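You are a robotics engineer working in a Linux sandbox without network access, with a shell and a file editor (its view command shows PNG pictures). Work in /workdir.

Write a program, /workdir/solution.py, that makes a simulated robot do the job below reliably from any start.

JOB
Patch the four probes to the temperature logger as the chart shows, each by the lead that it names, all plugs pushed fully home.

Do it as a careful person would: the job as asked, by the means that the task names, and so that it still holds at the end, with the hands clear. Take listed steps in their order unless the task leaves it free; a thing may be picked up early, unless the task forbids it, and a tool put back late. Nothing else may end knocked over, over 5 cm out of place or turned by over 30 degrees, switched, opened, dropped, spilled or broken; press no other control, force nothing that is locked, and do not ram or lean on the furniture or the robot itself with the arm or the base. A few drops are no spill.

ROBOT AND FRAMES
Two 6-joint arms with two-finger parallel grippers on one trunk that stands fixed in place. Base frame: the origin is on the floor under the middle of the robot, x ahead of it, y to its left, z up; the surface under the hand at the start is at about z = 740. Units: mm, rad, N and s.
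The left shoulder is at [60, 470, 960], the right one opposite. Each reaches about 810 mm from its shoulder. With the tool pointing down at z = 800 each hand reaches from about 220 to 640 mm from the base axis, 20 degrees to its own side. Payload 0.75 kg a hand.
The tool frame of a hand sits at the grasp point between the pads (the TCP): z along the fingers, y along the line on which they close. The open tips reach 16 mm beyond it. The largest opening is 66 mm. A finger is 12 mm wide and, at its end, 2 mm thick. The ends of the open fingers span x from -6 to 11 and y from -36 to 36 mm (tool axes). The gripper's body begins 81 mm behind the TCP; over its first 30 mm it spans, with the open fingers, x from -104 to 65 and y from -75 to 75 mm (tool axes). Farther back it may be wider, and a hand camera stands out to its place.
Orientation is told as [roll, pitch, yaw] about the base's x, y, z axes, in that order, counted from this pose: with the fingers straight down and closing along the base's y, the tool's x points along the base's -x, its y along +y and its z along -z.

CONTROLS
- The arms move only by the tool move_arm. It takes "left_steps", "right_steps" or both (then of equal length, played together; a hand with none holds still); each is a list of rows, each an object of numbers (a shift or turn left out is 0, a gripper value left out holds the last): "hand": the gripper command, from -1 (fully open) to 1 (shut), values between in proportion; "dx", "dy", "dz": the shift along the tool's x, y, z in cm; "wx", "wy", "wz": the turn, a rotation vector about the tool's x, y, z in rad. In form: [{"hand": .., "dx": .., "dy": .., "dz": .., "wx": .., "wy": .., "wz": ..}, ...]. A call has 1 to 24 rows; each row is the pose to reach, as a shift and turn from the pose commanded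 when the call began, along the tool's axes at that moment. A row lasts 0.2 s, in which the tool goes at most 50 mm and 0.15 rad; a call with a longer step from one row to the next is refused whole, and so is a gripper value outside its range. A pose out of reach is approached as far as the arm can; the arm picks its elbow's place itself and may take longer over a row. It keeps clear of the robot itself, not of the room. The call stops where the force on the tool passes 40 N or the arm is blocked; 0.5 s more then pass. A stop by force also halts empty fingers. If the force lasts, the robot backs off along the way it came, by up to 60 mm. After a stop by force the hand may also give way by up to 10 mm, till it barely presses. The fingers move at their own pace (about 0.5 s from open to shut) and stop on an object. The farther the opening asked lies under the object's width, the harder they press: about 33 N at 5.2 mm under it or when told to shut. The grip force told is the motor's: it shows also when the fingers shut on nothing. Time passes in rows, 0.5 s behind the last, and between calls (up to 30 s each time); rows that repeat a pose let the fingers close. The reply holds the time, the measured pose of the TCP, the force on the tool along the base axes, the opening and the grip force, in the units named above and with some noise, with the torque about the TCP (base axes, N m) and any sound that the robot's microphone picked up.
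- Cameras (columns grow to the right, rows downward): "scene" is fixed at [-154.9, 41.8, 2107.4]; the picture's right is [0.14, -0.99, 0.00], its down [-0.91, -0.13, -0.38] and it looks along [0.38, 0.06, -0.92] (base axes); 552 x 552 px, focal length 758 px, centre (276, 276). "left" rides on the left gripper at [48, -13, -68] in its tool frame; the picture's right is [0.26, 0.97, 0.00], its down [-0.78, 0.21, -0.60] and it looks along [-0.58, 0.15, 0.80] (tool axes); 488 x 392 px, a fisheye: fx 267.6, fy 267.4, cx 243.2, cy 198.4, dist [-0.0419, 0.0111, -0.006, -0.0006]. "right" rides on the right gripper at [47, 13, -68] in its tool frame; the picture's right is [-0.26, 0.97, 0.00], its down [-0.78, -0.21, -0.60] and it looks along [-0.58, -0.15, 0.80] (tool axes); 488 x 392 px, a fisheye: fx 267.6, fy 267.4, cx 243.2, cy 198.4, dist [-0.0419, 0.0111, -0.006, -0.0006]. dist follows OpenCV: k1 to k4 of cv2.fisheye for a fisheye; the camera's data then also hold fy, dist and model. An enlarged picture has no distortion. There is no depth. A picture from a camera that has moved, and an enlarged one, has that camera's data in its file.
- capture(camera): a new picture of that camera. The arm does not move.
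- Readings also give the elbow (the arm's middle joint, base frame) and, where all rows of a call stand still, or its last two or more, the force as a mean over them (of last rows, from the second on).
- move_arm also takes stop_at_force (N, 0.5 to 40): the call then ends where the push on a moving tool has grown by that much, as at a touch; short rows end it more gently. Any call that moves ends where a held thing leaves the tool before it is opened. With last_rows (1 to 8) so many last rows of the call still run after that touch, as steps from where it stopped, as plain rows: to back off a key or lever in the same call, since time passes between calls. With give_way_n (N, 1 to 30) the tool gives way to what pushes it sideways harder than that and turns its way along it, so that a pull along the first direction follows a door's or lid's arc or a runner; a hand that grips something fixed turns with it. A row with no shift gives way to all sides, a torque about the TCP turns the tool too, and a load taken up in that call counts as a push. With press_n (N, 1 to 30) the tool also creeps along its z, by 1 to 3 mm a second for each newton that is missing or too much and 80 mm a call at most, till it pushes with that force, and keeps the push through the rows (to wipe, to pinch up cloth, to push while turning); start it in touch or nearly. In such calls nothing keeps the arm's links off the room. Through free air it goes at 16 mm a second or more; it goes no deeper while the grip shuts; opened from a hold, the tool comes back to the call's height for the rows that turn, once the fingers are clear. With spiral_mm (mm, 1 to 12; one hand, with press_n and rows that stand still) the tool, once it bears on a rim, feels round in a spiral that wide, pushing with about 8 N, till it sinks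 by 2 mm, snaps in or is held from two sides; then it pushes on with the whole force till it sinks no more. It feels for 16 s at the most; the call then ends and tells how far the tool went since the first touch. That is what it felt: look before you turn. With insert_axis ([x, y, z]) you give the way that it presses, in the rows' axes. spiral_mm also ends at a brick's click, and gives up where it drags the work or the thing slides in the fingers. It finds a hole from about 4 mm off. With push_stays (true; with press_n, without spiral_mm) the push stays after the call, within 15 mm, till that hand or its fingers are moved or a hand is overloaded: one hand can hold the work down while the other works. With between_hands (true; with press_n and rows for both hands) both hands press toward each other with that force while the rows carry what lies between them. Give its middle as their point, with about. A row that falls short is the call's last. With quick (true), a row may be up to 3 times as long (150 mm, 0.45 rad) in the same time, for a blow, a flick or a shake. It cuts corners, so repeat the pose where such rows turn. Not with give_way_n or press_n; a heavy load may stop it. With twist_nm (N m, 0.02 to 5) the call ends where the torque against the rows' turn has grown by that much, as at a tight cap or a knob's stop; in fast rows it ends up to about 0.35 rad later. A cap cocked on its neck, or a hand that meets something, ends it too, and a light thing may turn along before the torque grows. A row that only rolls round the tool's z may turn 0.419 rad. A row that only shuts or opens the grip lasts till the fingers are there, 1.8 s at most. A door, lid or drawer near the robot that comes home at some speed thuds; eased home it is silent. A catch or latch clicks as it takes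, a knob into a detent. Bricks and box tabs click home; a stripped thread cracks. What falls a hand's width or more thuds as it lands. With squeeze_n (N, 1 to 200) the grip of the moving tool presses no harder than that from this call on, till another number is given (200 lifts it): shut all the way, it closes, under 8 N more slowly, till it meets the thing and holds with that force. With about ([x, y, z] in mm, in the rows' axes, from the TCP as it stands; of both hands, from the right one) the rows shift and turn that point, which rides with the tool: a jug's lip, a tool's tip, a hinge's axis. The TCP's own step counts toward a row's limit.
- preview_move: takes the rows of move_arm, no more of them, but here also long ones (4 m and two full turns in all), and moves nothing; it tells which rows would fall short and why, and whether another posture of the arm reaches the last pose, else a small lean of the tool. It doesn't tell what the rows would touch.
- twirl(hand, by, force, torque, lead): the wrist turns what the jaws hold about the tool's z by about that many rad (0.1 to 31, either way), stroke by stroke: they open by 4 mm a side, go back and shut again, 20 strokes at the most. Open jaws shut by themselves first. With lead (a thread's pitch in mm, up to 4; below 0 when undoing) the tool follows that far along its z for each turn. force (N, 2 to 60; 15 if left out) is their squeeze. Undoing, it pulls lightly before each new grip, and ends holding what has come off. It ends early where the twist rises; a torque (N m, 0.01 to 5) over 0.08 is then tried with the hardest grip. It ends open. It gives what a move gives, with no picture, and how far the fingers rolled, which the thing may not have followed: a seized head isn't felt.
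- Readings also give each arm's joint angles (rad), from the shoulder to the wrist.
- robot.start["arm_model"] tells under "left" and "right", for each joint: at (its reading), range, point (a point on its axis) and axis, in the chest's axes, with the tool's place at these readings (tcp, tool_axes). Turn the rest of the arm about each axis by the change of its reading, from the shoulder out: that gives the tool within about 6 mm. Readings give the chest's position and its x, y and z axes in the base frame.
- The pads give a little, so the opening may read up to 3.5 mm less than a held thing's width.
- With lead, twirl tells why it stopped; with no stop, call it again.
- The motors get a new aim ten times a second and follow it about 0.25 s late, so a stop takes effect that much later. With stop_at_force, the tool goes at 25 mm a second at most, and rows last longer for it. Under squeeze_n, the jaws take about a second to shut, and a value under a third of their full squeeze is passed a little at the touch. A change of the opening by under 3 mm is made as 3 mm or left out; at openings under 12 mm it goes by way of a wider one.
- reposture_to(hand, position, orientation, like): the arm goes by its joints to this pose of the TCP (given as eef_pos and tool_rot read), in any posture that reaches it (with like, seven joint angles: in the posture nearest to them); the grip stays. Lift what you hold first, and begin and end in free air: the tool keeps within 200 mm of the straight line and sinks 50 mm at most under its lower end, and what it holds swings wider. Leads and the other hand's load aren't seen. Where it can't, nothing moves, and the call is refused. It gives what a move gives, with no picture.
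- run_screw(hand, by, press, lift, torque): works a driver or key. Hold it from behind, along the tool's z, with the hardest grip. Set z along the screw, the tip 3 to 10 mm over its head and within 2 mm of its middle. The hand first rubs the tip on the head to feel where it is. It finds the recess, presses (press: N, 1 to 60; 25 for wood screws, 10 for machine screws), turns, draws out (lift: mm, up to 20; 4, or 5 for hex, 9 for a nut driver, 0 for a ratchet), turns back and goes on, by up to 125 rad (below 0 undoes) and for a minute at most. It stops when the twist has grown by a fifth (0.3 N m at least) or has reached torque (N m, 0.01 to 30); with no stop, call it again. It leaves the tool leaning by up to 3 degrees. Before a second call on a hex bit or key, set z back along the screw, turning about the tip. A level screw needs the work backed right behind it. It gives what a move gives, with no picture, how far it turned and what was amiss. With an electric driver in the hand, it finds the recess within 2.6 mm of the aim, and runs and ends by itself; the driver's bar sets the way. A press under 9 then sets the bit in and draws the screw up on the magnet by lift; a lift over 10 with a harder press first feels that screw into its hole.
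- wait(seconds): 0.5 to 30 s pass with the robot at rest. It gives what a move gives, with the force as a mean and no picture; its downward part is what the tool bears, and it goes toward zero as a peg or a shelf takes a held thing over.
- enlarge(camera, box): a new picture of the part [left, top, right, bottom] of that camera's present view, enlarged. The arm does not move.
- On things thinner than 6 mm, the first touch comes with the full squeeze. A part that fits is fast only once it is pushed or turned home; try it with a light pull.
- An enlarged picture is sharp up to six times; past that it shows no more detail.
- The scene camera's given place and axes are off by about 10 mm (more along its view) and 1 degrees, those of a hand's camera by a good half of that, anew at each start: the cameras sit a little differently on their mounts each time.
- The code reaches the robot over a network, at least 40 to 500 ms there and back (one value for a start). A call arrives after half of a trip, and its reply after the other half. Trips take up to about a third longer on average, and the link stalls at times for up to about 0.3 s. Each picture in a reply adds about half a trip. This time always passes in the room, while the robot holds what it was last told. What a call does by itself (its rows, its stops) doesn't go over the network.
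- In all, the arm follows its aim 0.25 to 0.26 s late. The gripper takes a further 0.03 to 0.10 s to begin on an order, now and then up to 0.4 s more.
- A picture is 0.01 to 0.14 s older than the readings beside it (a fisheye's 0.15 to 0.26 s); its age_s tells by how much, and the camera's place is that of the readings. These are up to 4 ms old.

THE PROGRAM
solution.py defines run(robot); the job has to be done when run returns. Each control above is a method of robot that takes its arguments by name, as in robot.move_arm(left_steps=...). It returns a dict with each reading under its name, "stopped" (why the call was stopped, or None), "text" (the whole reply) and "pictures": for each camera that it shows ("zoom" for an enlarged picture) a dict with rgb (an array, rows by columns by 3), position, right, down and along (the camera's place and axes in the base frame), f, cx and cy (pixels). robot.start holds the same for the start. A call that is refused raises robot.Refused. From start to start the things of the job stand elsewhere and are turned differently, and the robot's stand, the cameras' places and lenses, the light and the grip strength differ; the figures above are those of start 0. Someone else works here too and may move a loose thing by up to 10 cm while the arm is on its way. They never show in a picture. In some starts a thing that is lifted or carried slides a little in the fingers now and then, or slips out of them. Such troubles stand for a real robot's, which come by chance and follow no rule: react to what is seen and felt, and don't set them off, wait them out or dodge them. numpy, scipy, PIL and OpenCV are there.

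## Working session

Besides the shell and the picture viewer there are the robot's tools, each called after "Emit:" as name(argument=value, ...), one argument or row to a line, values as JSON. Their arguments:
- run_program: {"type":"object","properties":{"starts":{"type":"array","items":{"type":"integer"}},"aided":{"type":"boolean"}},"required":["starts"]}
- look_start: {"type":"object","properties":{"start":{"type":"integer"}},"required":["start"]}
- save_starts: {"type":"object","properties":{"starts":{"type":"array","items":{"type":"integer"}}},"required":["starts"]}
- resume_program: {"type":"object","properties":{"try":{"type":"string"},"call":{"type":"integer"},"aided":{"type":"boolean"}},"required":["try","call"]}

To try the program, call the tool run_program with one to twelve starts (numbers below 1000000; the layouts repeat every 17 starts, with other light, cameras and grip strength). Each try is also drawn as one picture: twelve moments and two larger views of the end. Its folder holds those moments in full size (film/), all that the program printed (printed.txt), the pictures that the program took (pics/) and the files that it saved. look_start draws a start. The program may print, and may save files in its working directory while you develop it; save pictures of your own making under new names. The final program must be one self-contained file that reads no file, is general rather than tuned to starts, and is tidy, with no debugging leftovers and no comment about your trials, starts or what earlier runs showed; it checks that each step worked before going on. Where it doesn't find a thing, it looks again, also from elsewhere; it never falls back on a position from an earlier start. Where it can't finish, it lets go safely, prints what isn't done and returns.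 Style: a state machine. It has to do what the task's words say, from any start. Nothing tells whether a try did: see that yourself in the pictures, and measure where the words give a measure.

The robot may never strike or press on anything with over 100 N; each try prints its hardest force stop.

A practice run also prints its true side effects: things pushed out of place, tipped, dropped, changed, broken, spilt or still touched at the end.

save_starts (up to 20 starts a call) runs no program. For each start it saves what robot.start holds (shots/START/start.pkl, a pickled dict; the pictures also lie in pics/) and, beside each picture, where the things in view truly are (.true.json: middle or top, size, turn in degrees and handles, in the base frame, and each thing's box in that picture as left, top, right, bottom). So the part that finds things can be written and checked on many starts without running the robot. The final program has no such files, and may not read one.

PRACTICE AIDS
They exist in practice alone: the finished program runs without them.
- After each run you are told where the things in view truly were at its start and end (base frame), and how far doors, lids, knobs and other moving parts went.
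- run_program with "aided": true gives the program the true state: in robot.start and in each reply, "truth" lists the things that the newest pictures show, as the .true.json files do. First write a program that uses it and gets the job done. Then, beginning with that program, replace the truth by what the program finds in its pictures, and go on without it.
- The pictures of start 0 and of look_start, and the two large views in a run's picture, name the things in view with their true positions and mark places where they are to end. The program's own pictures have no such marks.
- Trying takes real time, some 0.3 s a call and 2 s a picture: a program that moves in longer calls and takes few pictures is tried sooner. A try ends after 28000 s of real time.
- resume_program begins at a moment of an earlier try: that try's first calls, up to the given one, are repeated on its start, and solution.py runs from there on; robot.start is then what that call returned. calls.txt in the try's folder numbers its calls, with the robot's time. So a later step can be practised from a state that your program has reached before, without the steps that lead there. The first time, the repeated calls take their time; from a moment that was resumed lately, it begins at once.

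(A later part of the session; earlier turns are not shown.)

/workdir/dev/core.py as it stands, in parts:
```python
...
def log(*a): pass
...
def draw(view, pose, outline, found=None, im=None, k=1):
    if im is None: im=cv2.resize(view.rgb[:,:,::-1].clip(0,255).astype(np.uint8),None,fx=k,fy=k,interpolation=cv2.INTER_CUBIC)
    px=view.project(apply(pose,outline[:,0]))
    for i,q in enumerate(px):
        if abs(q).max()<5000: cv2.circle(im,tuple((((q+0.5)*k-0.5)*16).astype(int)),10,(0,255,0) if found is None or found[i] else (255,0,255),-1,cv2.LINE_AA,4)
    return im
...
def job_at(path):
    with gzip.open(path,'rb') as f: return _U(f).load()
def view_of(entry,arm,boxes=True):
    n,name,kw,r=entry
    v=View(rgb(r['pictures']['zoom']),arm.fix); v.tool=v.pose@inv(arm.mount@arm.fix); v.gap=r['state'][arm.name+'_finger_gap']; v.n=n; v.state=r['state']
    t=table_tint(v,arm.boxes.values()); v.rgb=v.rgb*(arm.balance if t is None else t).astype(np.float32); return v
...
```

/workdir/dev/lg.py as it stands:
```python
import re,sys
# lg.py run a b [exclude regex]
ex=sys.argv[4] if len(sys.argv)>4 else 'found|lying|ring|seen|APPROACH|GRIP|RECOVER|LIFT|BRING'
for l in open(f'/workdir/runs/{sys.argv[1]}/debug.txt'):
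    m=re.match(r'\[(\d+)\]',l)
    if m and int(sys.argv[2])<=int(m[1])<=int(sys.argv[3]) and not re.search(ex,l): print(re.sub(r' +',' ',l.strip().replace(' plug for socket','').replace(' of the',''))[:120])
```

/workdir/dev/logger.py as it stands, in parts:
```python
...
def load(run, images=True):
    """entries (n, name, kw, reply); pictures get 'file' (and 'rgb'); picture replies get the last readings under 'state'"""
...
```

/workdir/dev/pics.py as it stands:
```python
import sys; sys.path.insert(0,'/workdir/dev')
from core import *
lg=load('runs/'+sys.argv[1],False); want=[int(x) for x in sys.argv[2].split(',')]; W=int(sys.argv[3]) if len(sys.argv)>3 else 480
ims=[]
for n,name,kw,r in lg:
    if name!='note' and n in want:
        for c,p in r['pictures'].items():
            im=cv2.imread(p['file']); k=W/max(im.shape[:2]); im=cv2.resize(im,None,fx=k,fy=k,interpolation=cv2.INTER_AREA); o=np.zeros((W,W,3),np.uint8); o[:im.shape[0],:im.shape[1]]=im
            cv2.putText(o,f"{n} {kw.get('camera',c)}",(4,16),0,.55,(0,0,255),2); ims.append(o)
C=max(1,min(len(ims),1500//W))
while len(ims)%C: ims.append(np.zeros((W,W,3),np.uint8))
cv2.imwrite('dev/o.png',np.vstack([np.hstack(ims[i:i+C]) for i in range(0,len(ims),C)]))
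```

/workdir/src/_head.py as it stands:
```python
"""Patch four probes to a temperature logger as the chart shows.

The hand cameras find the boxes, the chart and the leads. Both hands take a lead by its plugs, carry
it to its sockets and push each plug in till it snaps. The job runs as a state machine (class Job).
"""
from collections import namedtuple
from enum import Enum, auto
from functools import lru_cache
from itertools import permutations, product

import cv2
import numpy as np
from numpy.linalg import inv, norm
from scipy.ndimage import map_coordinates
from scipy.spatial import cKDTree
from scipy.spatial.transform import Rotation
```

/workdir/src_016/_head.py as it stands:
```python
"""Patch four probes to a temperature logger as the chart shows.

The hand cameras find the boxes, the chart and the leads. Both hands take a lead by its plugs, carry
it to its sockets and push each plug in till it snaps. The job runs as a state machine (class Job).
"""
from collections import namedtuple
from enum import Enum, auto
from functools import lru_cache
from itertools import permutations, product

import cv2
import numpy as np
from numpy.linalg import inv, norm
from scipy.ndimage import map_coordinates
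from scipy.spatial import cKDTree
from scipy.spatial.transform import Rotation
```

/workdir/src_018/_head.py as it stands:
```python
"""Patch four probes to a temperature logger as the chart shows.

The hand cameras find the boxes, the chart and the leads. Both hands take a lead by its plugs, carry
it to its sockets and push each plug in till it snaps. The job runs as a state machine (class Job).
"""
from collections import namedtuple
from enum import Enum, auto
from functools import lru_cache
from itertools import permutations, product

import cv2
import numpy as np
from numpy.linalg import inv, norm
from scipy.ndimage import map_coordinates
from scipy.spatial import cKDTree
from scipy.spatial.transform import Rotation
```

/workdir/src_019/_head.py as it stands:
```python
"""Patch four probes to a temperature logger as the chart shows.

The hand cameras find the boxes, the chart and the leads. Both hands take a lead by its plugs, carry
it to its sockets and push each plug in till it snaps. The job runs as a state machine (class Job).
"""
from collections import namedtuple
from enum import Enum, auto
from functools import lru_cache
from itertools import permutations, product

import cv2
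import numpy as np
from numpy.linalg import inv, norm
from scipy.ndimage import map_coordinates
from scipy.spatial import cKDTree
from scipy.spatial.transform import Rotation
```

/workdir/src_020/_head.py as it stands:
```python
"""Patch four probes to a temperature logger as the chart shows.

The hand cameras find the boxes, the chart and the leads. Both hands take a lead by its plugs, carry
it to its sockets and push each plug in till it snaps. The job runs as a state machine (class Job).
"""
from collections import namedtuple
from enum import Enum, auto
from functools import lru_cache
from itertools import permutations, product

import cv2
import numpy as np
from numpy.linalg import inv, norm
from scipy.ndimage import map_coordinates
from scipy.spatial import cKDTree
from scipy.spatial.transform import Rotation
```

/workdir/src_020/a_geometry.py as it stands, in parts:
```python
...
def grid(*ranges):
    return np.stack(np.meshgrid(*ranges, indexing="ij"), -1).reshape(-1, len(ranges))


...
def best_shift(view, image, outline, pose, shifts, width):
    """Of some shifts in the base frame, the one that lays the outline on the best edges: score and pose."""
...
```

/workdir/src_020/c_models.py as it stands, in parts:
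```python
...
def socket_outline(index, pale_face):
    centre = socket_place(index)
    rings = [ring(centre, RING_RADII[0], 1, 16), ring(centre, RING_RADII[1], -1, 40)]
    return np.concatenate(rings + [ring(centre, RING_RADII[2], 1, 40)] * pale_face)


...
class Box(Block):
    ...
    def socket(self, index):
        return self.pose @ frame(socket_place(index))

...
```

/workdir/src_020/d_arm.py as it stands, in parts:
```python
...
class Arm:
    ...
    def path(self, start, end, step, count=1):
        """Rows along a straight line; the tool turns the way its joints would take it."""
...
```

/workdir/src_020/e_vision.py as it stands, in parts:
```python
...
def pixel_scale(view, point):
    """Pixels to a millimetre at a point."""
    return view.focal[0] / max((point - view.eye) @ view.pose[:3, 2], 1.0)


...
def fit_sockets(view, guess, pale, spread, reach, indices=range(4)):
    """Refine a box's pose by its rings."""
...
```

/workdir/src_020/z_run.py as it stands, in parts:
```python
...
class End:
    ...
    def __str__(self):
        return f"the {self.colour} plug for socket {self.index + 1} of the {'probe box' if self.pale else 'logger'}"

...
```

View /workdir/runs/020_start13/film.png

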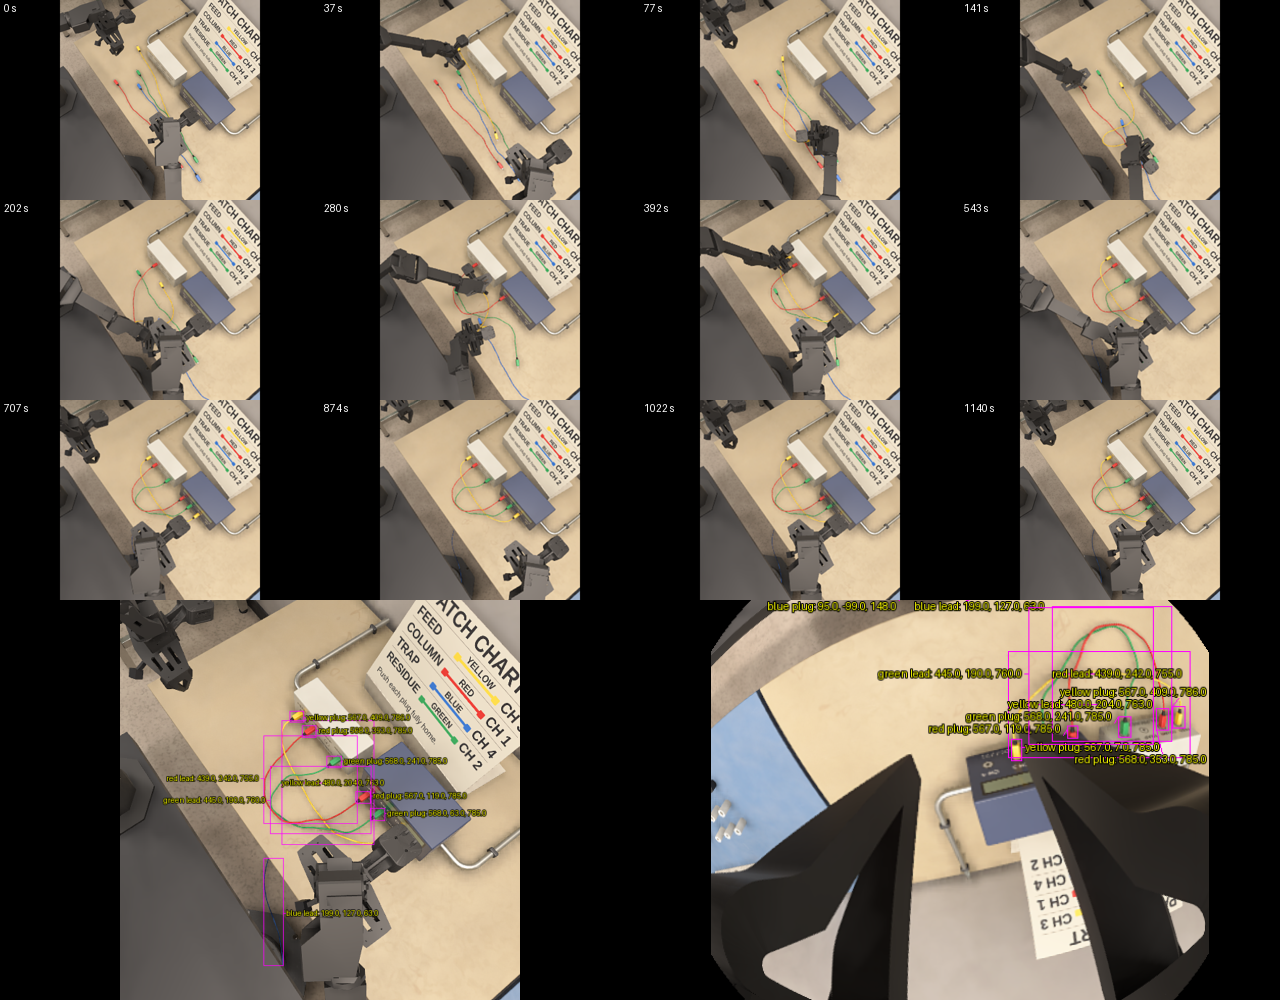

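```bash
cd /workdir && python3 dev/lg.py 020_start13 40 330 'found|lying|ring|APPROACH|GRIP|RECOVER|LIFT|BRING|press|tip|off|at ' | cut -c1-200 | head -90; grep -n "seen\|ranks" runs/020_start13/debug.txt | head -24 | cut -c1-330
```

```text
[40] socket the blue 4 logger right 0.2 [-11.4 6.2 -9.4] [-2.5 -1.2 1.9] 1.0 56
[41] SURVEY None
[46] seen [('y', 1, array([568., 515., 752.])), ('y', -1, array([448., -28., 758.])), ('r', 1, array([356., 410., 752.])
[46] ranks [('g', (0, True, 1, np.int64(0))), ('y', (0, True, 0, np.int64(2))), ('b', (0, True, 0, np.int64(1))), ('r', 
[49] grip [ 2.5 0. -3.9] [180. 0. -22.9] 25.0 12.0 164.27
[56] gap 12.8
[57] held [-1.5 -0.3 14.6] [ -1. 3.4 -23.8] -0.01 12.8
[57] LAY_DOWN the yellow 3 logger
[59] laid [378.9 -3.6 748.9] [-0.2 0.5 2. ]
[63] SURVEY None
[68] seen [('y', 1, array([550., 445., 752.])), ('y', -1, array([397., -29., 758.])), ('r', 1, array([356., 410., 752.])
[68] ranks [('g', (0, True, 1, np.int64(0))), ('y', (0, True, 0, np.int64(2))), ('b', (0, True, 1, np.int64(0))), ('r', 
[71] grip [-2.5 0. -3.9] [ -0. 0. -22.9] 25.0 0.0 147.7
[78] gap 12.8
[79] held [-4.4 0.3 15.2] [-2.1 4. 20.6] 0.02 12.8
[79] LAY_DOWN the blue 3 probe box
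[81] laid [426.9 80.5 752.6] [-1.1 2.1 3. ]
[84] SURVEY None
[89] seen [('y', 1, array([549., 227., 758.])), ('y', -1, array([403., -34., 758.])), ('r', 1, array([355., 410., 752.])
[89] ranks [('g', (0, True, 1, np.int64(2))), ('y', (0, True, 2, np.int64(1))), ('b', (0, True, 1, np.int64(1))), ('r', 
[92] grip [-2.5 0. -3.9] [ -0. 0. -22.9] 25.0 0.0 235.12
[99] gap 12.8
[100] held [-2.2 0.2 13.7] [ 0.4 4.6 19.9] -0.01 12.8
[103] grip [-2.5 0. -0.2] [ -0. 0. -22.9] 25.0 3.35 230.37
[110] gap 12.8
[111] held [-1.9 -0.3 17.2] [-0.6 1.4 19.1] 0.01 12.8
[113] held [-2.3 0.2 13.8] [ 0.3 4.5 19.9] 0.0 12.8
[114] held [-2.3 -0.3 17.9] [-1.3 0.9 18.1] 0.0 12.8
[115] ALIGN the red 2 probe box
[117] held [-2.1 0.2 13.7] [ 0.5 4.6 20. ] 0.0 12.8
[119] held [-2.1 0.2 13.7] [ 0.5 4.5 20. ] 0.0 12.8
[121] held [-2.1 0.2 13.6] [ 0.5 4.6 20.1] 0.0 12.8
[123] held [-2. 0.2 13.6] [ 0.6 4.6 20.2] 0.0 12.8
[123] PUSH the red 2 probe box
[130] held [-1.9 0.2 13.6] [ 0.7 4.6 20.4] -0.01 12.8
[130] bias left [-1.3 0.1 2.6]
[130] RELEASE the red 2 probe box
[134] held [-2.1 -0.3 17.7] [-1. 1. 18.6] 0.01 12.8
[134] LAY_DOWN the red 1 logger
[136] laid [373. 12.2 752.9] [1.6 2.8 2.7]
[139] SURVEY None
[144] seen [('y', 1, array([548., 228., 758.])), ('y', -1, array([339., 21., 758.])), ('r', -1, array([379., -8., 758.])
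[144] ranks [('g', (0, True, 2, np.int64(2))), ('y', (0, True, 1, np.int64(1))), ('b', (0, True, 1, np.int64(1))), ('r',
[147] grip [-2.5 0. -3.9] [ -0. 0. -22.9] 25.0 0.0 219.0
[154] gap 12.8
[155] held [-8.4 0.6 14.4] [-3.7 6.4 35.9] -0.02 12.8
[157] held [-8.2 0.5 14.1] [-3.4 6.4 36.3] -0.01 12.8
[158] ALIGN the red 1 logger
[160] held [-8. 0.5 13.7] [-2.9 6.6 36.6] -0.0 12.8
[162] held [-7.8 0.5 13.5] [-2.6 6.6 36.6] -0.0 12.8
[164] held [-8. 0.5 13.8] [-3. 6.5 36.4] -0.0 12.8
[166] held [-7.8 0.5 13.5] [-2.6 6.6 36.6] -0.0 12.8
[168] held [-7.9 0.5 13.6] [-2.8 6.6 36.5] -0.01 12.8
[168] PUSH the red 1 logger
[175] held [-7.8 0.5 13.4] [-2.5 6.7 36.6] -0.01 12.8
[175] bias left [-1.1 0.1 1.9]
[175] RELEASE the red 1 logger
[178] SURVEY None
[183] seen [('y', 1, array([535., 262., 752.])), ('y', -1, array([429., 37., 758.])), ('b', 1, array([429., 79., 758.]))
[183] ranks [('g', (0, True, 1, np.int64(2))), ('y', (0, True, 0, np.int64(1))), ('b', (0, True, 1, np.int64(2)))]
[186] grip [ 1.5 0. -3.9] [ -0. 0. -22.9] 25.0 0.48 104.92
[193] gap 12.8
[194] held [ 0. 0.3 13.3] [ 2.3 3.7 21.1] 0.01 12.8
[194] crossed
[194] LAY_DOWN the green 4 probe box
[196] laid [411. 268.7 750.4] [ 3.8 -1.2 -4.2]
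[199] SURVEY None
[204] seen [('y', 1, array([534., 262., 752.])), ('y', -1, array([429., 37., 758.])), ('b', 1, array([429., 79., 758.]))
[204] ranks [('g', (0, True, 1, np.int64(2))), ('y', (0, True, 0, np.int64(0))), ('b', (0, True, 1, np.int64(2)))]
[207] grip [-2.5 -0.4 -1.9] [ 0. -11.5 -22.9] 26.39 1.08 53.57
[213] pre [-0.4 -2.3 -6.6] [-12.9 6.8 7.9]
[216] gap 13.6
[217] slid 12.8 [ 9.3 -4.9 7. ]
[218] held [-3.7 0.6 21.7] [-4.2 -2.4 20.2] 0.07 12.8
[221] grip [-2.6 0.3 -0.9] [ 14.3 11.5 -31.5] 28.86 4.88 169.42
[227] pre [ 1.4 0.9 -4.1] [ -6. -12.5 4.3]
[230] gap 12.8
[231] held [-6.4 -0.5 20.5] [-5.8 1. 31.7] -0.03 12.8
[233] held [-3.6 0.6 21.6] [-4.1 -2.3 20.4] 0.06 12.8
[234] held [-6.5 -0.5 20.6] [-5.9 1. 31.6] -0.03 12.8
[235] ALIGN the yellow 3 logger
[237] held [-6.5 -0.5 20.6] [-6. 0.9 31.4] 0.02 12.8
[239] held [-6.6 -0.6 20.7] [-6.1 0.9 31.5] 0.0 12.8
[241] held [-6.7 -0.5 20.8] [-6.2 0.8 30.9] 0.01 12.8
[243] held [-6.7 -0.5 20.7] [-6.2 0.9 30.7] 0.01 12.8
[245] held [-6.7 -0.5 20.8] [-6.3 0.8 30.7] 0.01 12.8
[245] PUSH the yellow 3 logger
[256] held [-6.5 -0.6 21. ] [-6.1 0.7 31.9] -0.01 12.8
[256] bias right [-2.6 -1.4 4. ]
[256] RELEASE the yellow 3 logger
20:[46] seen [('y', 1, array([568., 515., 752.])), ('y', -1, array([448., -28., 758.])), ('r', 1, array([356., 410., 752.])), ('r', -1, array([ 380., -144.,  758.])), ('b', 1, array([443., 318., 752.])), ('b', -1, array([ 414., -238.,  758.])), ('g', 1, array([484., 387., 752.])), ('g', -1, array([ 456., -169.,  758.]))]
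21:[46] ranks [('g', (0, True, 1, np.int64(0))), ('y', (0, True, 0, np.int64(2))), ('b', (0, True, 0, np.int64(1))), ('r', (0, True, 0, np.int64(1)))]
42:[68] seen [('y', 1, array([550., 445., 752.])), ('y', -1, array([397., -29., 758.])), ('r', 1, array([356., 410., 752.])), ('r', -1, array([ 380., -144.,  758.])), ('b', 1, array([443., 317., 752.])), ('b', -1, array([ 414., -238.,  758.])), ('g', 1, array([485., 386., 752.])), ('g', -1, array([ 457., -168.,  758.]))]
43:[68] ranks [('g', (0, True, 1, np.int64(0))), ('y', (0, True, 0, np.int64(2))), ('b', (0, True, 1, np.int64(0))), ('r', (0, True, 1, np.int64(1)))]
64:[89] seen [('y', 1, array([549., 227., 758.])), ('y', -1, array([403., -34., 758.])), ('r', 1, array([355., 410., 752.])), ('r', -1, array([ 380., -145.,  758.])), ('b', 1, array([433.,  65., 758.])), ('b', -1, None), ('g', 1, array([484., 386., 752.])), ('g', -1, array([ 456., -169.,  758.]))]
65:[89] ranks [('g', (0, True, 1, np.int64(2))), ('y', (0, True, 2, np.int64(1))), ('b', (0, True, 1, np.int64(1))), ('r', (0, True, 1, np.int64(0)))]
148:[144] seen [('y', 1, array([548., 228., 758.])), ('y', -1, array([339.,  21., 758.])), ('r', -1, array([379.,  -8., 758.])), ('b', 1, array([429.,  78., 758.])), ('b', -1, None), ('g', 1, array([484., 387., 752.])), ('g', -1, array([ 457., -168.,  758.]))]
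149:[144] ranks [('g', (0, True, 2, np.int64(2))), ('y', (0, True, 1, np.int64(1))), ('b', (0, True, 1, np.int64(1))), ('r', (0, False, 1, np.int64(0)))]
212:[183] seen [('y', 1, array([535., 262., 752.])), ('y', -1, array([429.,  37., 758.])), ('b', 1, array([429.,  79., 758.])), ('b', -1, None), ('g', 1, array([485., 387., 752.])), ('g', -1, array([ 456., -168.,  758.]))]
213:[183] ranks [('g', (0, True, 1, np.int64(2))), ('y', (0, True, 0, np.int64(1))), ('b', (0, True, 1, np.int64(2)))]
234:[204] seen [('y', 1, array([534., 262., 752.])), ('y', -1, array([429.,  37., 758.])), ('b', 1, array([429.,  79., 758.])), ('b', -1, None), ('g', 1, array([413., 305., 752.])), ('g', -1, array([ 455., -184.,  758.]))]
235:[204] ranks [('g', (0, True, 1, np.int64(2))), ('y', (0, True, 0, np.int64(0))), ('b', (0, True, 1, np.int64(2)))]
330:[270] seen [('y', 1, array([483., 405., 752.])), ('b', 1, array([421.,  82., 758.])), ('b', -1, None), ('g', 1, array([412., 306., 752.])), ('g', -1, array([ 455., -184.,  758.]))]
331:[270] ranks [('g', (0, True, 1, np.int64(1))), ('y', (0, False, 0, np.int64(0))), ('b', (0, True, 0, np.int64(0)))]
427:[321] seen [('b', 1, array([421.,  82., 758.])), ('b', -1, None), ('g', 1, array([412., 307., 752.])), ('g', -1, array([ 454., -184.,  758.]))]
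428:[321] ranks [('g', (0, True, 0, np.int64(1))), ('b', (0, True, 0, np.int64(0)))]
429:[326] seen [('b', 1, array([420.,  80., 758.])), ('b', -1, None), ('g', 1, array([412., 306., 752.])), ('g', -1, array([ 455., -185.,  758.]))]
430:[326] ranks [('g', (0, True, 0, np.int64(1))), ('b', (0, True, 0, np.int64(0)))]
431:[331] seen [('b', 1, array([415.,  69., 758.])), ('b', -1, None), ('g', 1, array([413., 306., 752.])), ('g', -1, array([ 451., -189.,  758.]))]
432:[331] ranks [('g', (0, True, 0, np.int64(1))), ('b', (0, True, 0, np.int64(0)))]
433:[336] seen [('b', 1, array([423.,  86., 758.])), ('b', -1, None), ('g', 1, array([412., 306., 752.])), ('g', -1, array([ 457., -183.,  758.]))]
434:[336] ranks [('g', (0, True, 0, np.int64(1))), ('b', (0, True, 0, np.int64(0)))]
444:[355] seen [('b', 1, None), ('b', -1, None), ('g', 1, array([412., 306., 752.])), ('g', -1, array([ 455., -184.,  758.]))]
445:[355] ranks [('g', (0, True, 0, 0)), ('b', (0, True, 0, np.int64(0)))]
```

```bash
cd /workdir && python3 dev/pics.py 020_start1 5,6,25,27 370
```

```text
(no output)
```

View /workdir/dev/o.png

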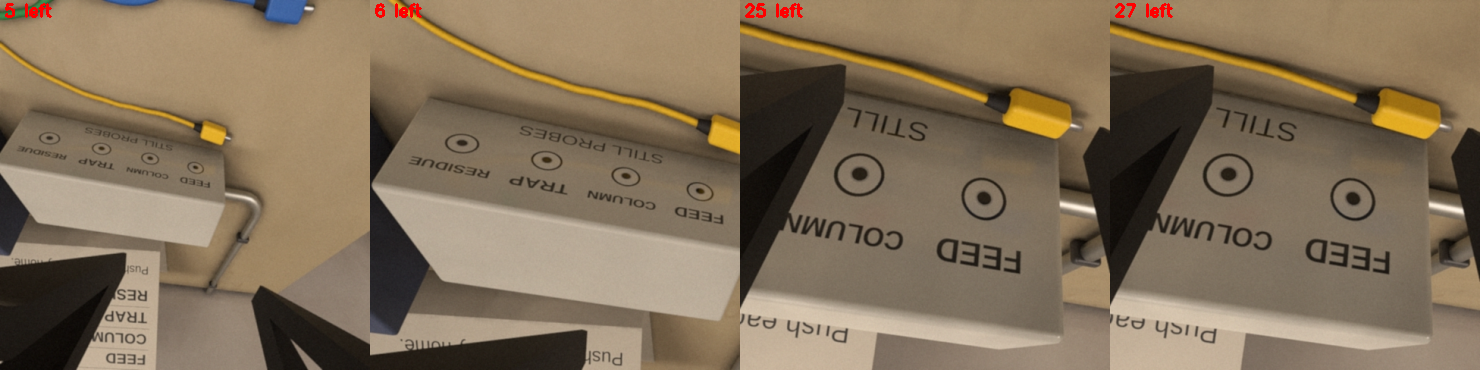

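```bash
cd /workdir && cat dev/core.py; ls runs/020_start13/film runs/020_start1/states; python3 dev/lg.py 020_start13 330 400 'found|lying|ring|APPROACH|GRIP|RECOVER|LIFT|BRING|press|tip|off|at |seen|ranks' | head -40
```

```text
import glob, sys, os, pickle
sys.path.insert(0,'/workdir/dev')
for _f in ['/workdir/src/_head.py']+sorted(glob.glob('/workdir/src/[a-y]_*.py')):
    exec(compile(open(_f).read(),_f,'exec'))
from logger import load, rgb
def log(*a): pass
from mont import mont
np.set_printoptions(precision=3,suppress=True,linewidth=170)
def read_pose(r,h): return frame(r[h+'_eef_pos'], Rotation.from_euler('xyz', r[h+'_tool_rot']).as_matrix() @ np.diag([-1.,1,-1]))
def draw(view, pose, outline, found=None, im=None, k=1):
    if im is None: im=cv2.resize(view.rgb[:,:,::-1].clip(0,255).astype(np.uint8),None,fx=k,fy=k,interpolation=cv2.INTER_CUBIC)
    px=view.project(apply(pose,outline[:,0]))
    for i,q in enumerate(px):
        if abs(q).max()<5000: cv2.circle(im,tuple((((q+0.5)*k-0.5)*16).astype(int)),10,(0,255,0) if found is None or found[i] else (255,0,255),-1,cv2.LINE_AA,4)
    return im
class Fake:
    def __init__(s,start): s.start=start
def arms_of(start): r=Fake(start); return Arm(r,'left'),Arm(r,'right')
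def shot(k): return pickle.load(open(f'/workdir/shots/{k}/start.pkl','rb'))
def views(run,balance=True):
    """zoom views of a run, with the noted camera fixes"""
    log=load(run); arms={a.name:a for a in arms_of(log[0][3])}; out=[]
    for n,name,tag,d in log:
        if name=='note' and tag=='fix':
            arms[d[0]].fix=d[1]
            if len(d)>3: arms[d[0]].balance=d[3]
    for n,name,kw,r in log:
        if name=='enlarge' and kw['camera'] in arms:
            a=arms[kw['camera']]; v=View(r['pictures']['zoom'],a.fix); v.tool=v.pose@inv(a.mount@a.fix); v.gap=r['state'][a.name+'_finger_gap']; v.n=n; v.arm=a; v.state=r['state']
            if balance: v.rgb=v.rgb*a.balance.astype(np.float32)
            out.append(v)
    return out
import gzip,re
exec(compile(re.sub(r'^ *(log|note)\(.*\n','',open('/workdir/src/z_run.py').read(),flags=re.M),'z_run','exec'))
class _U(pickle.Unpickler):
    def persistent_load(s,p): return None if p=='robot' else globals()[p[4:]]
def job_at(path):
    with gzip.open(path,'rb') as f: return _U(f).load()
def view_of(entry,arm,boxes=True):
    n,name,kw,r=entry
    v=View(rgb(r['pictures']['zoom']),arm.fix); v.tool=v.pose@inv(arm.mount@arm.fix); v.gap=r['state'][arm.name+'_finger_gap']; v.n=n; v.state=r['state']
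    t=table_tint(v,arm.boxes.values()); v.rgb=v.rgb*(arm.balance if t is None else t).astype(np.float32); return v
def seated_cases(runs):
    out=[]
    for d in runs:
        lg={e[0]:e for e in load(d,False) if e[1]=='enlarge'}
        for f in sorted(glob.glob(d+'/states/*_release.pkl'),key=lambda s:int(s.split('/')[-1].split('_')[0])):
            n=int(f.split('/')[-1].split('_')[0]); job=job_at(f); e=job.end
            out.append((d[5:],n,e,view_of(lg[n],e.arm)))
    return out
runs/020_start1/states:
0_calibrate.pkl
19_read_chart.pkl
23_measure_sockets.pkl
25_measure_sockets.pkl
27_measure_sockets.pkl
29_measure_sockets.pkl
31_finish.pkl
3_find_boxes.pkl

runs/020_start13/film:
00_0s.png
01_37s.png
02_77s.png
03_141s.png
04_202s.png
05_280s.png
06_392s.png
07_543s.png
08_707s.png
09_874s.png
10_1022s.png
11_1140s.png
[336] DRAG the blue 4 logger
[340] down 6 [-0.3 -0.4 6.5] [ 2. -0.8 3.1]
[341] down 3 [-0.8 -0.8 2.7] [ 0.8 -0.2 1.5]
[342] down 0 [-0.8 0. 0.4] [-0.5 0.2 2. ]
[343] down -3 [-0.1 -0.1 -4. ] [2.1 0.1 2.1]
[344] down -6 [ 0.1 -0.5 -4.7] [-0.3 -1.2 7.4]
[345] down -9 [ 0.5 -0.5 -4.8] [-3.5 -1.3 17.9]
[346] cord gap 2.4
[350] SURVEY the blue 4 logger
[358] grip [-2.5 0. -3.9] [ -0. 0. -22.9] 25.0 0.0 178.39
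[365] gap 12.8
[366] held [-2.8 0.3 14.2] [-1.4 3.3 21. ] 0.0 12.8
[369] grip [-2.5 0. -3.9] [ -0. 0. -22.9] 25.0 0.0 180.24
[376] gap 12.8
[377] held [-6.3 0.2 19. ] [-3.7 2.2 18.2] 0.04 12.8
[379] held [-3. 0.2 14.6] [-1.7 3.1 20.8] -0.02 12.8
[380] held [-6.7 0.1 19.7] [-4.3 1.6 17.3] 0.06 12.8
[381] ALIGN the green 4 probe box
[383] held [-2.8 0.2 14.3] [-1.4 3.3 21.1] -0.02 12.8
[385] held [-2.8 0.2 14.3] [-1.4 3.3 21.2] -0.02 12.8
[387] held [-2.7 0.2 14.1] [-1.3 3.4 21.3] -0.03 12.8
[389] held [-2.6 0.1 14. ] [-1.1 3.5 21.4] -0.03 12.8
[389] PUSH the green 4 probe box
[397] held [-2.5 0.2 14.1] [-1.1 3.4 22. ] -0.02 12.8
[397] bias left [-0.9 -0.4 1.6]
[397] RELEASE the green 4 probe box
```

```bash
cd /workdir && cat > dev/t30.py <<'E'
import sys; sys.path.insert(0,'/workdir/dev')
from core import *
job=job_at('runs/020_start1/states/23_measure_sockets.pkl'); job2=job_at('runs/020_start1/states/25_measure_sockets.pkl')
lg={e[0]:e for e in load('runs/020_start1',False) if e[1]=='enlarge'}
end=job2.ends[0]; arm=end.arm; view=view_of(lg[25],arm)
print(end.box, arm.fix)
im=draw(view,end.box,np.concatenate([socket_outline(i,True) for i in (0,1)]))
steps = np.arange(-30, 30.1, 1.0)
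for s in (15,30):
    steps = np.arange(-s, s+.1, 1.0)
    sc, rough = best_shift(view, 100 * np.log(view.rgb + 30), socket_outline(end.index, end.pale), end.box,grid([-5, 0, 5], steps, steps), 0.8 * pixel_scale(view, end.socket[:3, 3]))
    fit = fit_sockets(view, rough, end.pale, [0.03] * 3 + [8] * 3, 2, [0,1])
    print(s,sc,(rough-end.box)[:3,3],(fit.pose-end.box)[:3,3],fit.found.mean())
cv2.imwrite('dev/o.png',im)
E
python3 dev/t30.py; grep -h "socket the" runs/01[6-9]*/debug.txt runs/020*/debug.txt | sed 's/.*\(left\|right\)/\1/' | awk '{print}' | tr -d '[]' | awk '{printf "%s %s %s %s\n",$1,$3,$4,$5}' | python3 -c "
import sys,numpy as np
a=np.array([l.split()[1:] for l in sys.stdin],float); print(len(a),a.min(0),a.max(0),np.percentile(abs(a),90,axis=0))"
```

```text
[[  0.998  -0.062   0.002 431.392]
 [  0.062   0.994   0.088 156.813]
 [ -0.007  -0.088   0.996 791.526]
 [  0.      0.      0.      1.   ]] [[ 1.    -0.003  0.001 -3.837]
 [ 0.003  1.     0.002  0.969]
 [-0.001 -0.002  1.     3.615]
 [ 0.     0.     0.     1.   ]]
15 0.8925248667864009 [ 0. 15.  8.] [-0.528 14.188  9.165] 0.11979166666666667
30 7.743854006918556 [ 0. 20. -1.] [ 1.193 20.302 -1.28 ] 0.9322916666666666
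156 [-14.6  -9.5 -13. ] [10.9 15.1 15.1] [13.1   7.8   9.45]
```

```bash
cd /workdir && python3 dev/pics.py 020_start13 43,44,45,46,65,66,67,68,86,87,88,89 370
```

```text
(no output)
```

View /workdir/dev/o.png

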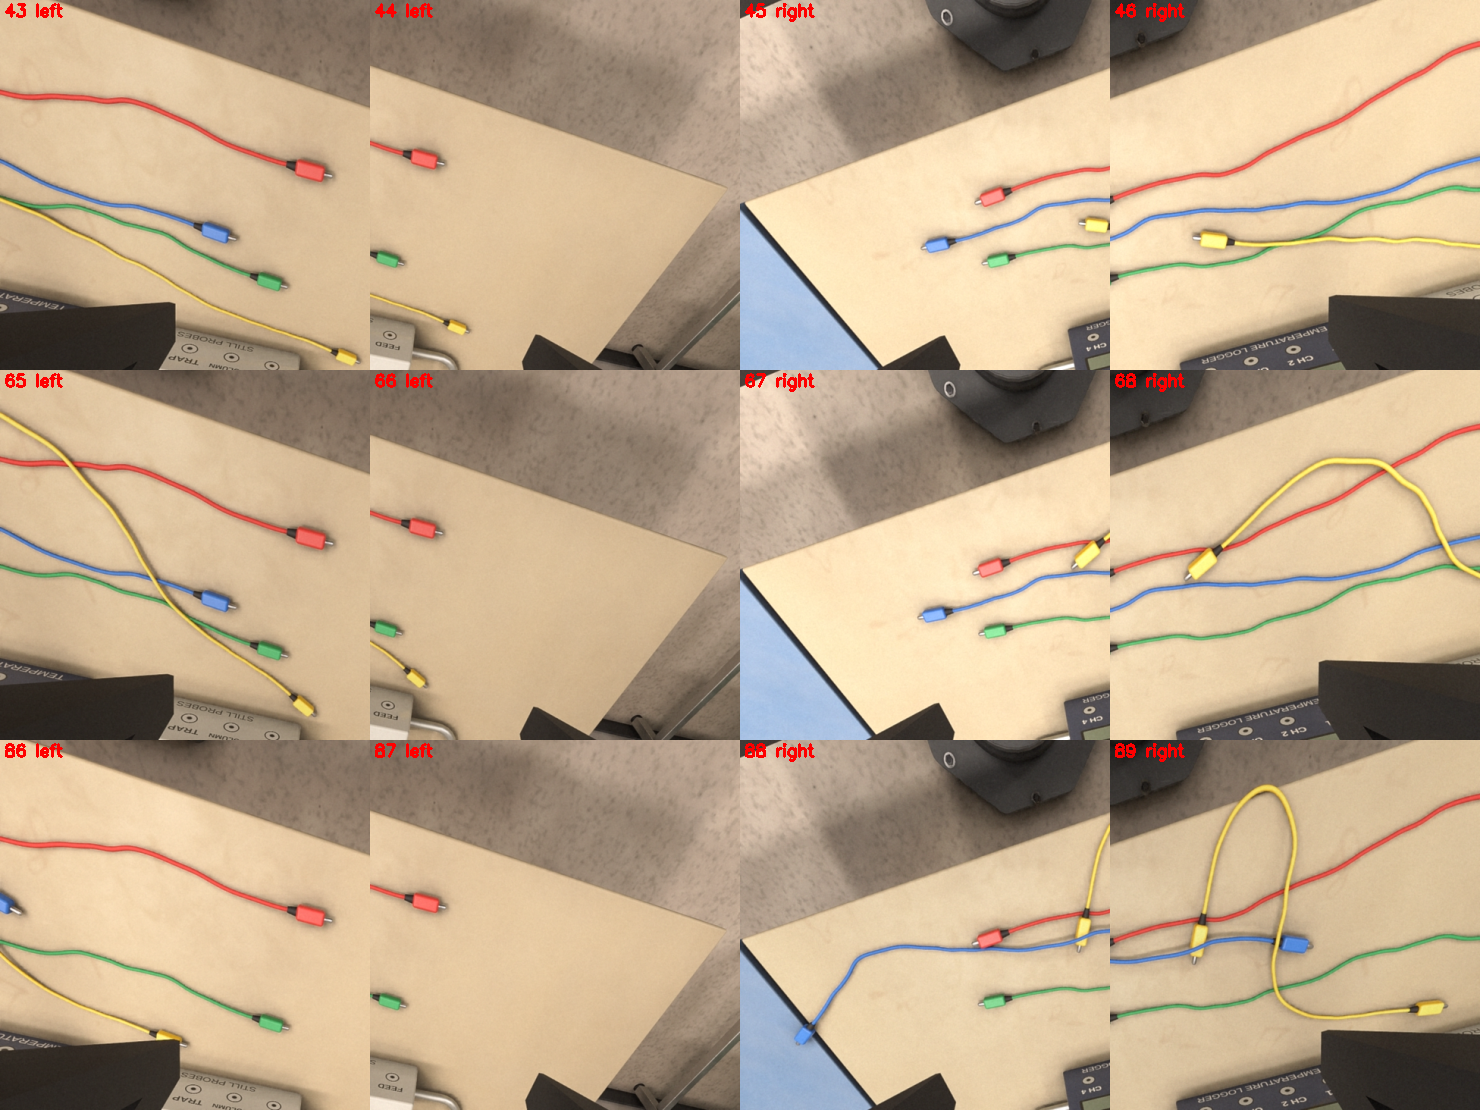

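```bash
cd /workdir && for s in 0 16 11 2; do echo "== $s"; grep -h "LAY_DOWN\|laid\|SETBACK\|crossed$\|inspect\|slid\|seen\|RELEASE" runs/020_start$s/debug.txt | grep -v uncrossed | sed "s/array(//g; s/\.,/,/g; s/ *7[45][0-9]\.\])//g; s/['(]//g; s/ plug for socket//; s/ of the//; s/  */ /g" | cut -c1-190; done
```

```text
== 0
[48] seen [y, 1, [442, 378,), y, -1, [ 499, -164, 766.])), r, 1, [260, 369,), r, -1, [ 292, -166, 766.])), b, 1, [466, 296,), b, -1, [ 452, -239, 766.])), g, 1, [393, 514,), g, -1, [346, -19
[90] RELEASE the green 4 probe box
[112] RELEASE the green 2 logger
[120] seen [y, 1, [442, 378,), y, -1, [ 499, -163, 766.])), r, 1, [260, 368,), r, -1, [ 292, -165, 766.])), b, 1, [466, 296,), b, -1, [ 452, -239, 766.]))]
[133] slid 0.0 [ 6.4 -2.8 -3. ]
[133] SETBACK the fingers did not close on the blue 3 probe box alone
[141] seen [y, 1, [442, 377,), y, -1, [ 499, -163, 766.])), r, 1, [260, 368,), r, -1, [ 292, -165, 766.])), b, 1, [467, 295,), b, -1, [ 452, -240, 766.]))]
[154] slid 12.9 [ 6.2 -2. 0.9]
[166] LAY_DOWN the yellow 3 logger
[168] laid [ 385.2 -109.9 743.9] [-7.8 -8.4 18.9]
[174] LAY_DOWN the yellow 1 probe box
[176] laid [388.9 357.7 750.4] [-1.9 0.8 2.3]
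[184] seen [y, 1, [382, 374,), y, -1, [ 412, -138, 766.])), r, 1, [260, 368,), r, -1, [ 292, -165, 766.])), b, 1, [467, 295,), b, -1, [ 451, -240, 766.]))]
[197] slid 0.0 [ 7. -4.1 -2.6]
[197] SETBACK the fingers did not close on the blue 3 probe box alone
[205] seen [y, 1, [382, 374,), y, -1, [ 412, -138, 766.])), r, 1, [260, 368,), r, -1, [ 292, -165, 766.])), b, 1, [463, 300,), b, -1, [ 451, -240, 766.]))]
[222] slid 12.9 [ 7.4 -1.8 2.7]
[238] SETBACK a move was stopped stopped in row 11 right hand): the arm was blocked hand on something outside); the commanded pose is now the measured one)
[241] SETBACK a move was stopped stopped in row 7 right hand): the arm was blocked hand on something outside); the commanded pose is now the measured one)
[244] SETBACK a move was stopped stopped in row 6 right hand): the arm was blocked hand on something outside); the commanded pose is now the measured one)
[248] SETBACK a move was stopped stopped in row 4 right hand): the force on the tool passed its limit at 44 N the readings are from after the stop); the commanded pose is now the measured on
[250] LAY_DOWN the blue 4 logger
[252] laid [ 389.1 -194.3 749.7] [1.7 1.5 2.8]
[256] LAY_DOWN the blue 3 probe box
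[258] laid [342.5 263. 751.8] [-2.9 3.2 3.1]
[266] seen [y, 1, [382, 375,), y, -1, [ 412, -142, 766.])), r, 1, [260, 368,), r, -1, [ 292, -164, 766.])), b, 1, [334, 274,), b, -1, [ 413, -206, 766.]))]
[307] RELEASE the blue 3 probe box
[328] RELEASE the blue 4 logger
[336] seen [y, 1, [382, 375,), y, -1, [ 412, -142, 766.])), r, 1, [260, 368,), r, -1, [ 293, -165, 766.]))]
[380] RELEASE the yellow 1 probe box
[384] LAY_DOWN the yellow 3 logger
[386] laid [ 388.9 -104.8 756. ] [-2.4 -0.8 2.5]
[394] seen [y, -1, [ 411, -100, 766.])), r, 1, [260, 367,), r, -1, [ 291, -165, 766.]))]
[418] SETBACK the yellow 3 logger does not line up with its socket
[439] RELEASE the yellow 3 logger
[447] seen [r, 1, [260, 368,), r, -1, [ 292, -165, 766.]))]
[493] RELEASE the red 2 probe box
[515] RELEASE the red 1 logger
[520] inspect the yellow 1 probe box 9.73
[522] inspect the red 2 probe box 9.84
[524] inspect the blue 3 probe box 9.94
[526] inspect the green 4 probe box 9.81
[529] inspect the red 1 logger 9.85
[531] inspect the green 2 logger 9.74
[533] inspect the yellow 3 logger 9.78
[535] inspect the blue 4 logger 9.04
[553] SETBACK the blue 4 logger did not go home
[577] RELEASE the blue 4 logger
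[582] inspect the yellow 1 probe box 9.78
[584] inspect the red 2 probe box 9.88
[586] inspect the blue 3 probe box 9.91
[588] inspect the green 4 probe box 9.82
[591] inspect the red 1 logger 9.9
[593] inspect the green 2 logger 9.74
[595] inspect the yellow 3 logger 9.78
[597] inspect the blue 4 logger 9.91
== 16
[46] seen [y, 1, [485, 358,), y, -1, [ 491, -141,), r, 1, [250, 309,), r, -1, [ 380, -198,), b, 1, [450, 219,), b, -1, [ 485, -287,), g, 1, [309, 357,), g, -1, [ 306, -172,)]
[90] RELEASE the green 4 probe box
[112] RELEASE the green 2 logger
[120] seen [y, 1, [485, 360,), y, -1, [ 491, -140,), r, 1, [249, 299,), r, -1, [ 381, -198,), b, 1, [450, 219,), b, -1, [ 485, -286,)]
[133] slid 12.9 [ 6.3 -5. 2.4]
[134] LAY_DOWN the blue 3 probe box
[136] laid [389.4 81.9 751.5] [-4.3 8.5 3.6]
[144] seen [y, 1, [485, 358,), y, -1, [ 490, -144,), r, 1, [249, 298,), r, -1, [ 381, -198,), b, 1, [359, 154,), b, -1, [ 488, -328,)]
[157] slid 12.9 [-6.2 3. 7.9]
[192] RELEASE the red 2 probe box
[207] SETBACK the red 1 logger does not line up with its socket
[227] RELEASE the red 1 logger
[235] seen [y, 1, [485, 359,), y, -1, [ 490, -143,), b, 1, [360, 155,), b, -1, [ 487, -327,)]
[246] crossed
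[246] LAY_DOWN the blue 3 probe box
[248] laid [310. 111.5 746.6] [ 4.1 -7.9 0.4]
[256] seen [y, 1, [485, 357,), y, -1, [ 490, -143,), b, 1, [324, 142,), b, -1, [ 489, -329,)]
[268] SETBACK the fingers did not close on the yellow 1 probe box alone
[276] seen [y, 1, [484, 360,), y, -1, [ 490, -144,), b, 1, [324, 141,), b, -1, [ 489, -330,)]
[302] slid 12.7 [7.8 6.2 4.9]
[306] LAY_DOWN the yellow 1 probe box
[308] laid [389.9 344.3 750.9] [-2. 0.8 2.2]
[312] LAY_DOWN the yellow 3 logger
[314] laid [ 383.9 -133.4 751.6] [-6.1 -8.3 1.3]
[322] seen [y, 1, [407, 343,), y, -1, [ 397, -134,), b, 1, [324, 150,), b, -1, [ 489, -339,)]
[333] LAY_DOWN the yellow 3 logger
[335] laid [ 337.5 -129.4 746.3] [-2.2 -2.4 13.3]
[343] seen [y, 1, [407, 344,), y, -1, [ 347, -132,), b, 1, [323, 151,), b, -1, [ 489, -339,)]
[386] RELEASE the blue 3 probe box
[406] RELEASE the blue 4 logger
[414] seen [y, 1, [407, 344,), y, -1, [ 325, -121,)]
[441] crossed
[441] LAY_DOWN the yellow 3 logger
[443] laid [ 309.1 -117.1 747.2] [ 4.3 7.1 -4.6]
[464] RELEASE the yellow 1 probe box
[472] seen [y, -1, [ 323, -118,)]
[489] crossed
[489] LAY_DOWN the yellow 3 logger
[491] laid [ 309.1 -118.4 747. ] [ 4.6 7.7 -2.5]
[499] seen [y, -1, [ 316, -124,)]
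[533] RELEASE the yellow 3 logger
[538] inspect the yellow 1 probe box 9.87
[540] inspect the red 2 probe box 9.9
[542] inspect the blue 3 probe box 9.9
[544] inspect the green 4 probe box None
[547] inspect the red 1 logger 9.9
[549] inspect the green 2 logger 9.83
[551] inspect the yellow 3 logger 9.94
[553] inspect the blue 4 logger 10.02
[559] seen [g, 1, [393, 114,)]
[577] LAY_DOWN the green 4 probe box
[580] laid [314. 151.1 747. ] [ 0.9 -0.2 2.3]
[588] seen [g, 1, [299, 126,)]
[622] RELEASE the green 4 probe box
[627] inspect the yellow 1 probe box 9.85
[629] inspect the red 2 probe box 9.86
[631] inspect the blue 3 probe box 9.92
[633] inspect the green 4 probe box 9.99
[636] inspect the red 1 logger 9.94
[638] inspect the green 2 logger 9.72
[640] inspect the yellow 3 logger 9.9
[642] inspect the blue 4 logger 9.98
== 11
[46] seen [y, 1, [401, 494,), y, -1, [400, -29,), r, 1, [212, 354,), r, -1, [ 213, -170,), b, 1, [384, 203,), b, -1, [ 254, -304,), g, 1, [379, 407,), g, -1, [ 330, -113,)]
[70] slid 13.0 [ 6.7 11.4 3.9]
[90] RELEASE the yellow 1 probe box
[94] LAY_DOWN the yellow 3 logger
[96] laid [ 304.6 -157.3 749.5] [-1.8 -2.9 2.9]
[104] seen [y, -1, [ 311, -149,), r, 1, [212, 354,), r, -1, [ 214, -170,), b, 1, [366, 206,), b, -1, [ 254, -304,), g, 1, [378, 407,), g, -1, [ 330, -114,)]
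[135] RELEASE the yellow 3 logger
[143] seen [r, 1, [212, 354,), r, -1, [ 214, -170,), b, 1, [367, 206,), b, -1, [ 254, -304,), g, 1, [379, 407,), g, -1, [ 330, -114,)]
[156] slid 13.0 [-10.2 2.7 10. ]
[170] slid 13.0 [-9.5 -5.8 11. ]
[174] LAY_DOWN the red 2 probe box
[176] laid [286. 321.8 746.7] [-3.5 3.1 13.9]
[180] LAY_DOWN the red 1 logger
[182] laid [ 303.4 -160.6 746.5] [-0.6 -2.2 15. ]
[190] seen [r, 1, [288, 321,), r, -1, [ 308, -156,), b, 1, [366, 206,), b, -1, [ 254, -304,), g, 1, [378, 406,), g, -1, [ 330, -114,)]
[232] RELEASE the red 2 probe box
[255] RELEASE the red 1 logger
[263] seen [b, 1, [367, 206,), b, -1, [ 254, -304,), g, 1, [379, 407,), g, -1, [ 330, -114,)]
[274] LAY_DOWN the green 2 logger
[276] laid [334.3 -73. 748.6] [-2.9 -6. 2.2]
[284] seen [b, 1, [367, 206,), b, -1, [ 254, -304,), g, 1, [379, 413,), g, -1, [334, -78,)]
[295] LAY_DOWN the green 2 logger
[297] laid [333.5 -72.7 746.9] [-4.7 -9.9 12.6]
[305] seen [b, 1, [367, 206,), b, -1, [ 255, -304,), g, 1, [380, 427,), g, -1, [337, -71,)]
[347] RELEASE the blue 3 probe box
[366] SETBACK the blue 4 logger did not go home
[385] RELEASE the blue 4 logger
[393] seen [g, 1, [380, 426,), g, -1, [337, -70,)]
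[415] crossed
[415] LAY_DOWN the green 2 logger
[417] laid [304.1 -33.5 748.5] [ 4.2 9.7 -2.2]
[441] RELEASE the green 4 probe box
[449] seen [g, -1, [306, -77,)]
[483] RELEASE the green 2 logger
[488] inspect the yellow 1 probe box 9.78
[490] inspect the red 2 probe box 10.02
[492] inspect the blue 3 probe box 10.03
[494] inspect the green 4 probe box 9.92
[497] inspect the red 1 logger 9.79
[499] inspect the green 2 logger 10.03
[501] inspect the yellow 3 logger 8.93
[519] SETBACK the yellow 3 logger did not go home
[541] RELEASE the yellow 3 logger
[546] inspect the yellow 1 probe box 9.81
[548] inspect the red 2 probe box 9.99
[550] inspect the blue 3 probe box 9.93
[552] inspect the green 4 probe box 9.92
[555] inspect the red 1 logger 9.81
[557] inspect the green 2 logger 10.09
[559] inspect the yellow 3 logger 9.77
[561] inspect the blue 4 logger 9.72
== 2
[46] seen [y, 1, [430, 430, 762.])), y, -1, [ 366, -107,), r, 1, [251, 268, 762.])), r, -1, [ 287, -280,), b, 1, [480, 241, 762.])), b, -1, [ 325, -293,), g, 1, [355, 432, 762.])), g, -1, [ 
[58] SETBACK a pose is out of reach
[66] seen [y, 1, [430, 430, 762.])), y, -1, [ 366, -107,), r, 1, [250, 267, 762.])), r, -1, [ 286, -279,), b, 1, [483, 239, 762.])), b, -1, [ 324, -292,), g, 1, [355, 431, 762.])), g, -1, [ 
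[79] slid 13.0 [ 6.4 -5.5 2.7]
[80] LAY_DOWN the blue 3 probe box
[82] laid [320. 139.1 751.4] [-4. 5. 1.7]
[90] seen [y, 1, [430, 431, 762.])), y, -1, [ 366, -108,), r, 1, [251, 268, 762.])), r, -1, [ 287, -280,), b, 1, [326, 189, 762.])), b, -1, [ 325, -293,), g, 1, [355, 432, 762.])), g, -1, [ 
[105] LAY_DOWN the blue 3 probe box
[107] laid [320.6 147. 749.2] [-0.8 0.7 16.5]
[115] seen [y, 1, [429, 430, 762.])), y, -1, [ 367, -109,), r, 1, [250, 268, 762.])), r, -1, [ 286, -279,), b, 1, [319, 187, 762.])), b, -1, [ 325, -293,), g, 1, [355, 432, 762.])), g, -1, [
[128] LAY_DOWN the blue 3 probe box
[130] laid [319.6 144.6 748.7] [-1.3 -0.1 17.5]
[138] seen [y, 1, [430, 430, 762.])), y, -1, [ 370, -109,), r, 1, [250, 267, 762.])), r, -1, [ 286, -279,), b, 1, [319, 184, 762.])), b, -1, [ 324, -292,), g, 1, [354, 431, 762.])), g, -1, [
[149] SETBACK a move was stopped a pose is out of reach)
[157] seen [y, 1, [430, 430, 762.])), y, -1, [ 370, -109,), r, 1, [253, 268, 762.])), r, -1, [ 287, -279,), b, 1, [319, 184, 762.])), b, -1, [ 324, -292,), g, 1, [354, 431, 762.])), g, -1, [
[168] SETBACK a move was stopped a pose is out of reach)
[176] seen [y, 1, [429, 430, 762.])), y, -1, [ 370, -109,), r, 1, [256, 268, 762.])), r, -1, [ 287, -279,), b, 1, [319, 184, 762.])), b, -1, [ 324, -292,), g, 1, [354, 432, 762.])), g, -1, [
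[189] SETBACK a move was stopped a pose is out of reach)
[197] seen [y, 1, [430, 430, 762.])), y, -1, [ 370, -109,), r, 1, [256, 268, 762.])), r, -1, [ 286, -279,), b, 1, [319, 184, 762.])), b, -1, [ 324, -292,), g, 1, [354, 431, 762.])), g, -1, [
[210] slid 12.8 [-7.7 4.2 8.4]
[240] SETBACK the red 2 probe box did not go home
[261] RELEASE the red 2 probe box
[276] SETBACK the red 1 logger does not line up with its socket
[302] SETBACK the red 1 logger did not go home
[305] LAY_DOWN the red 1 logger
[307] laid [306. -31.2 750.1] [ 0.4 -0.5 4.7]
[315] seen [y, 1, [429, 431, 762.])), y, -1, [ 370, -110,), r, -1, [305, -28,), b, 1, [319, 185, 762.])), b, -1, [ 324, -292,), g, 1, [354, 432, 762.])), g, -1, [ 415, -112,)]
[347] RELEASE the red 1 logger
[355] seen [y, 1, [430, 430, 762.])), y, -1, [ 370, -109,), b, 1, [319, 184, 762.])), b, -1, [ 324, -293,), g, 1, [354, 431, 762.])), g, -1, [ 415, -112,)]
[370] LAY_DOWN the green 2 logger
[372] laid [278.2 -42.8 749.7] [-3.7 -9.5 18.7]
[380] seen [y, 1, [429, 431, 762.])), y, -1, [ 370, -109,), b, 1, [320, 186, 762.])), b, -1, [ 324, -292,), g, 1, [355, 432, 762.])), g, -1, [264, -64,)]
[391] LAY_DOWN the yellow 3 logger
[393] laid [365.2 -15.6 751.1] [-2.9 -6.3 1.4]
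[401] seen [y, 1, [430, 439, 762.])), y, -1, [360, -22,), b, 1, [314, 203, 762.])), b, -1, [ 324, -292,), g, 1, [353, 438, 762.])), g, -1, [238, -64,)]
[446] RELEASE the blue 3 probe box
[469] RELEASE the blue 4 logger
[477] seen [y, 1, [430, 439, 762.])), y, -1, [356, -15,), g, 1, [354, 441, 762.])), g, -1, [236, -65,)]
[520] RELEASE the yellow 1 probe box
[544] RELEASE the yellow 3 logger
[552] seen [g, 1, [354, 441, 762.])), g, -1, [229, -74,)]
[578] slid 13.0 [-5. -8.3 2.1]
[598] RELEASE the green 4 probe box
[620] RELEASE the green 2 logger
[625] inspect the yellow 1 probe box 9.79
[627] inspect the red 2 probe box 9.79
[629] inspect the blue 3 probe box 9.99
[631] inspect the green 4 probe box 10.01
[634] inspect the red 1 logger 9.46
[636] inspect the green 2 logger 9.88
[638] inspect the yellow 3 logger 9.53
[640] inspect the blue 4 logger 9.88
```

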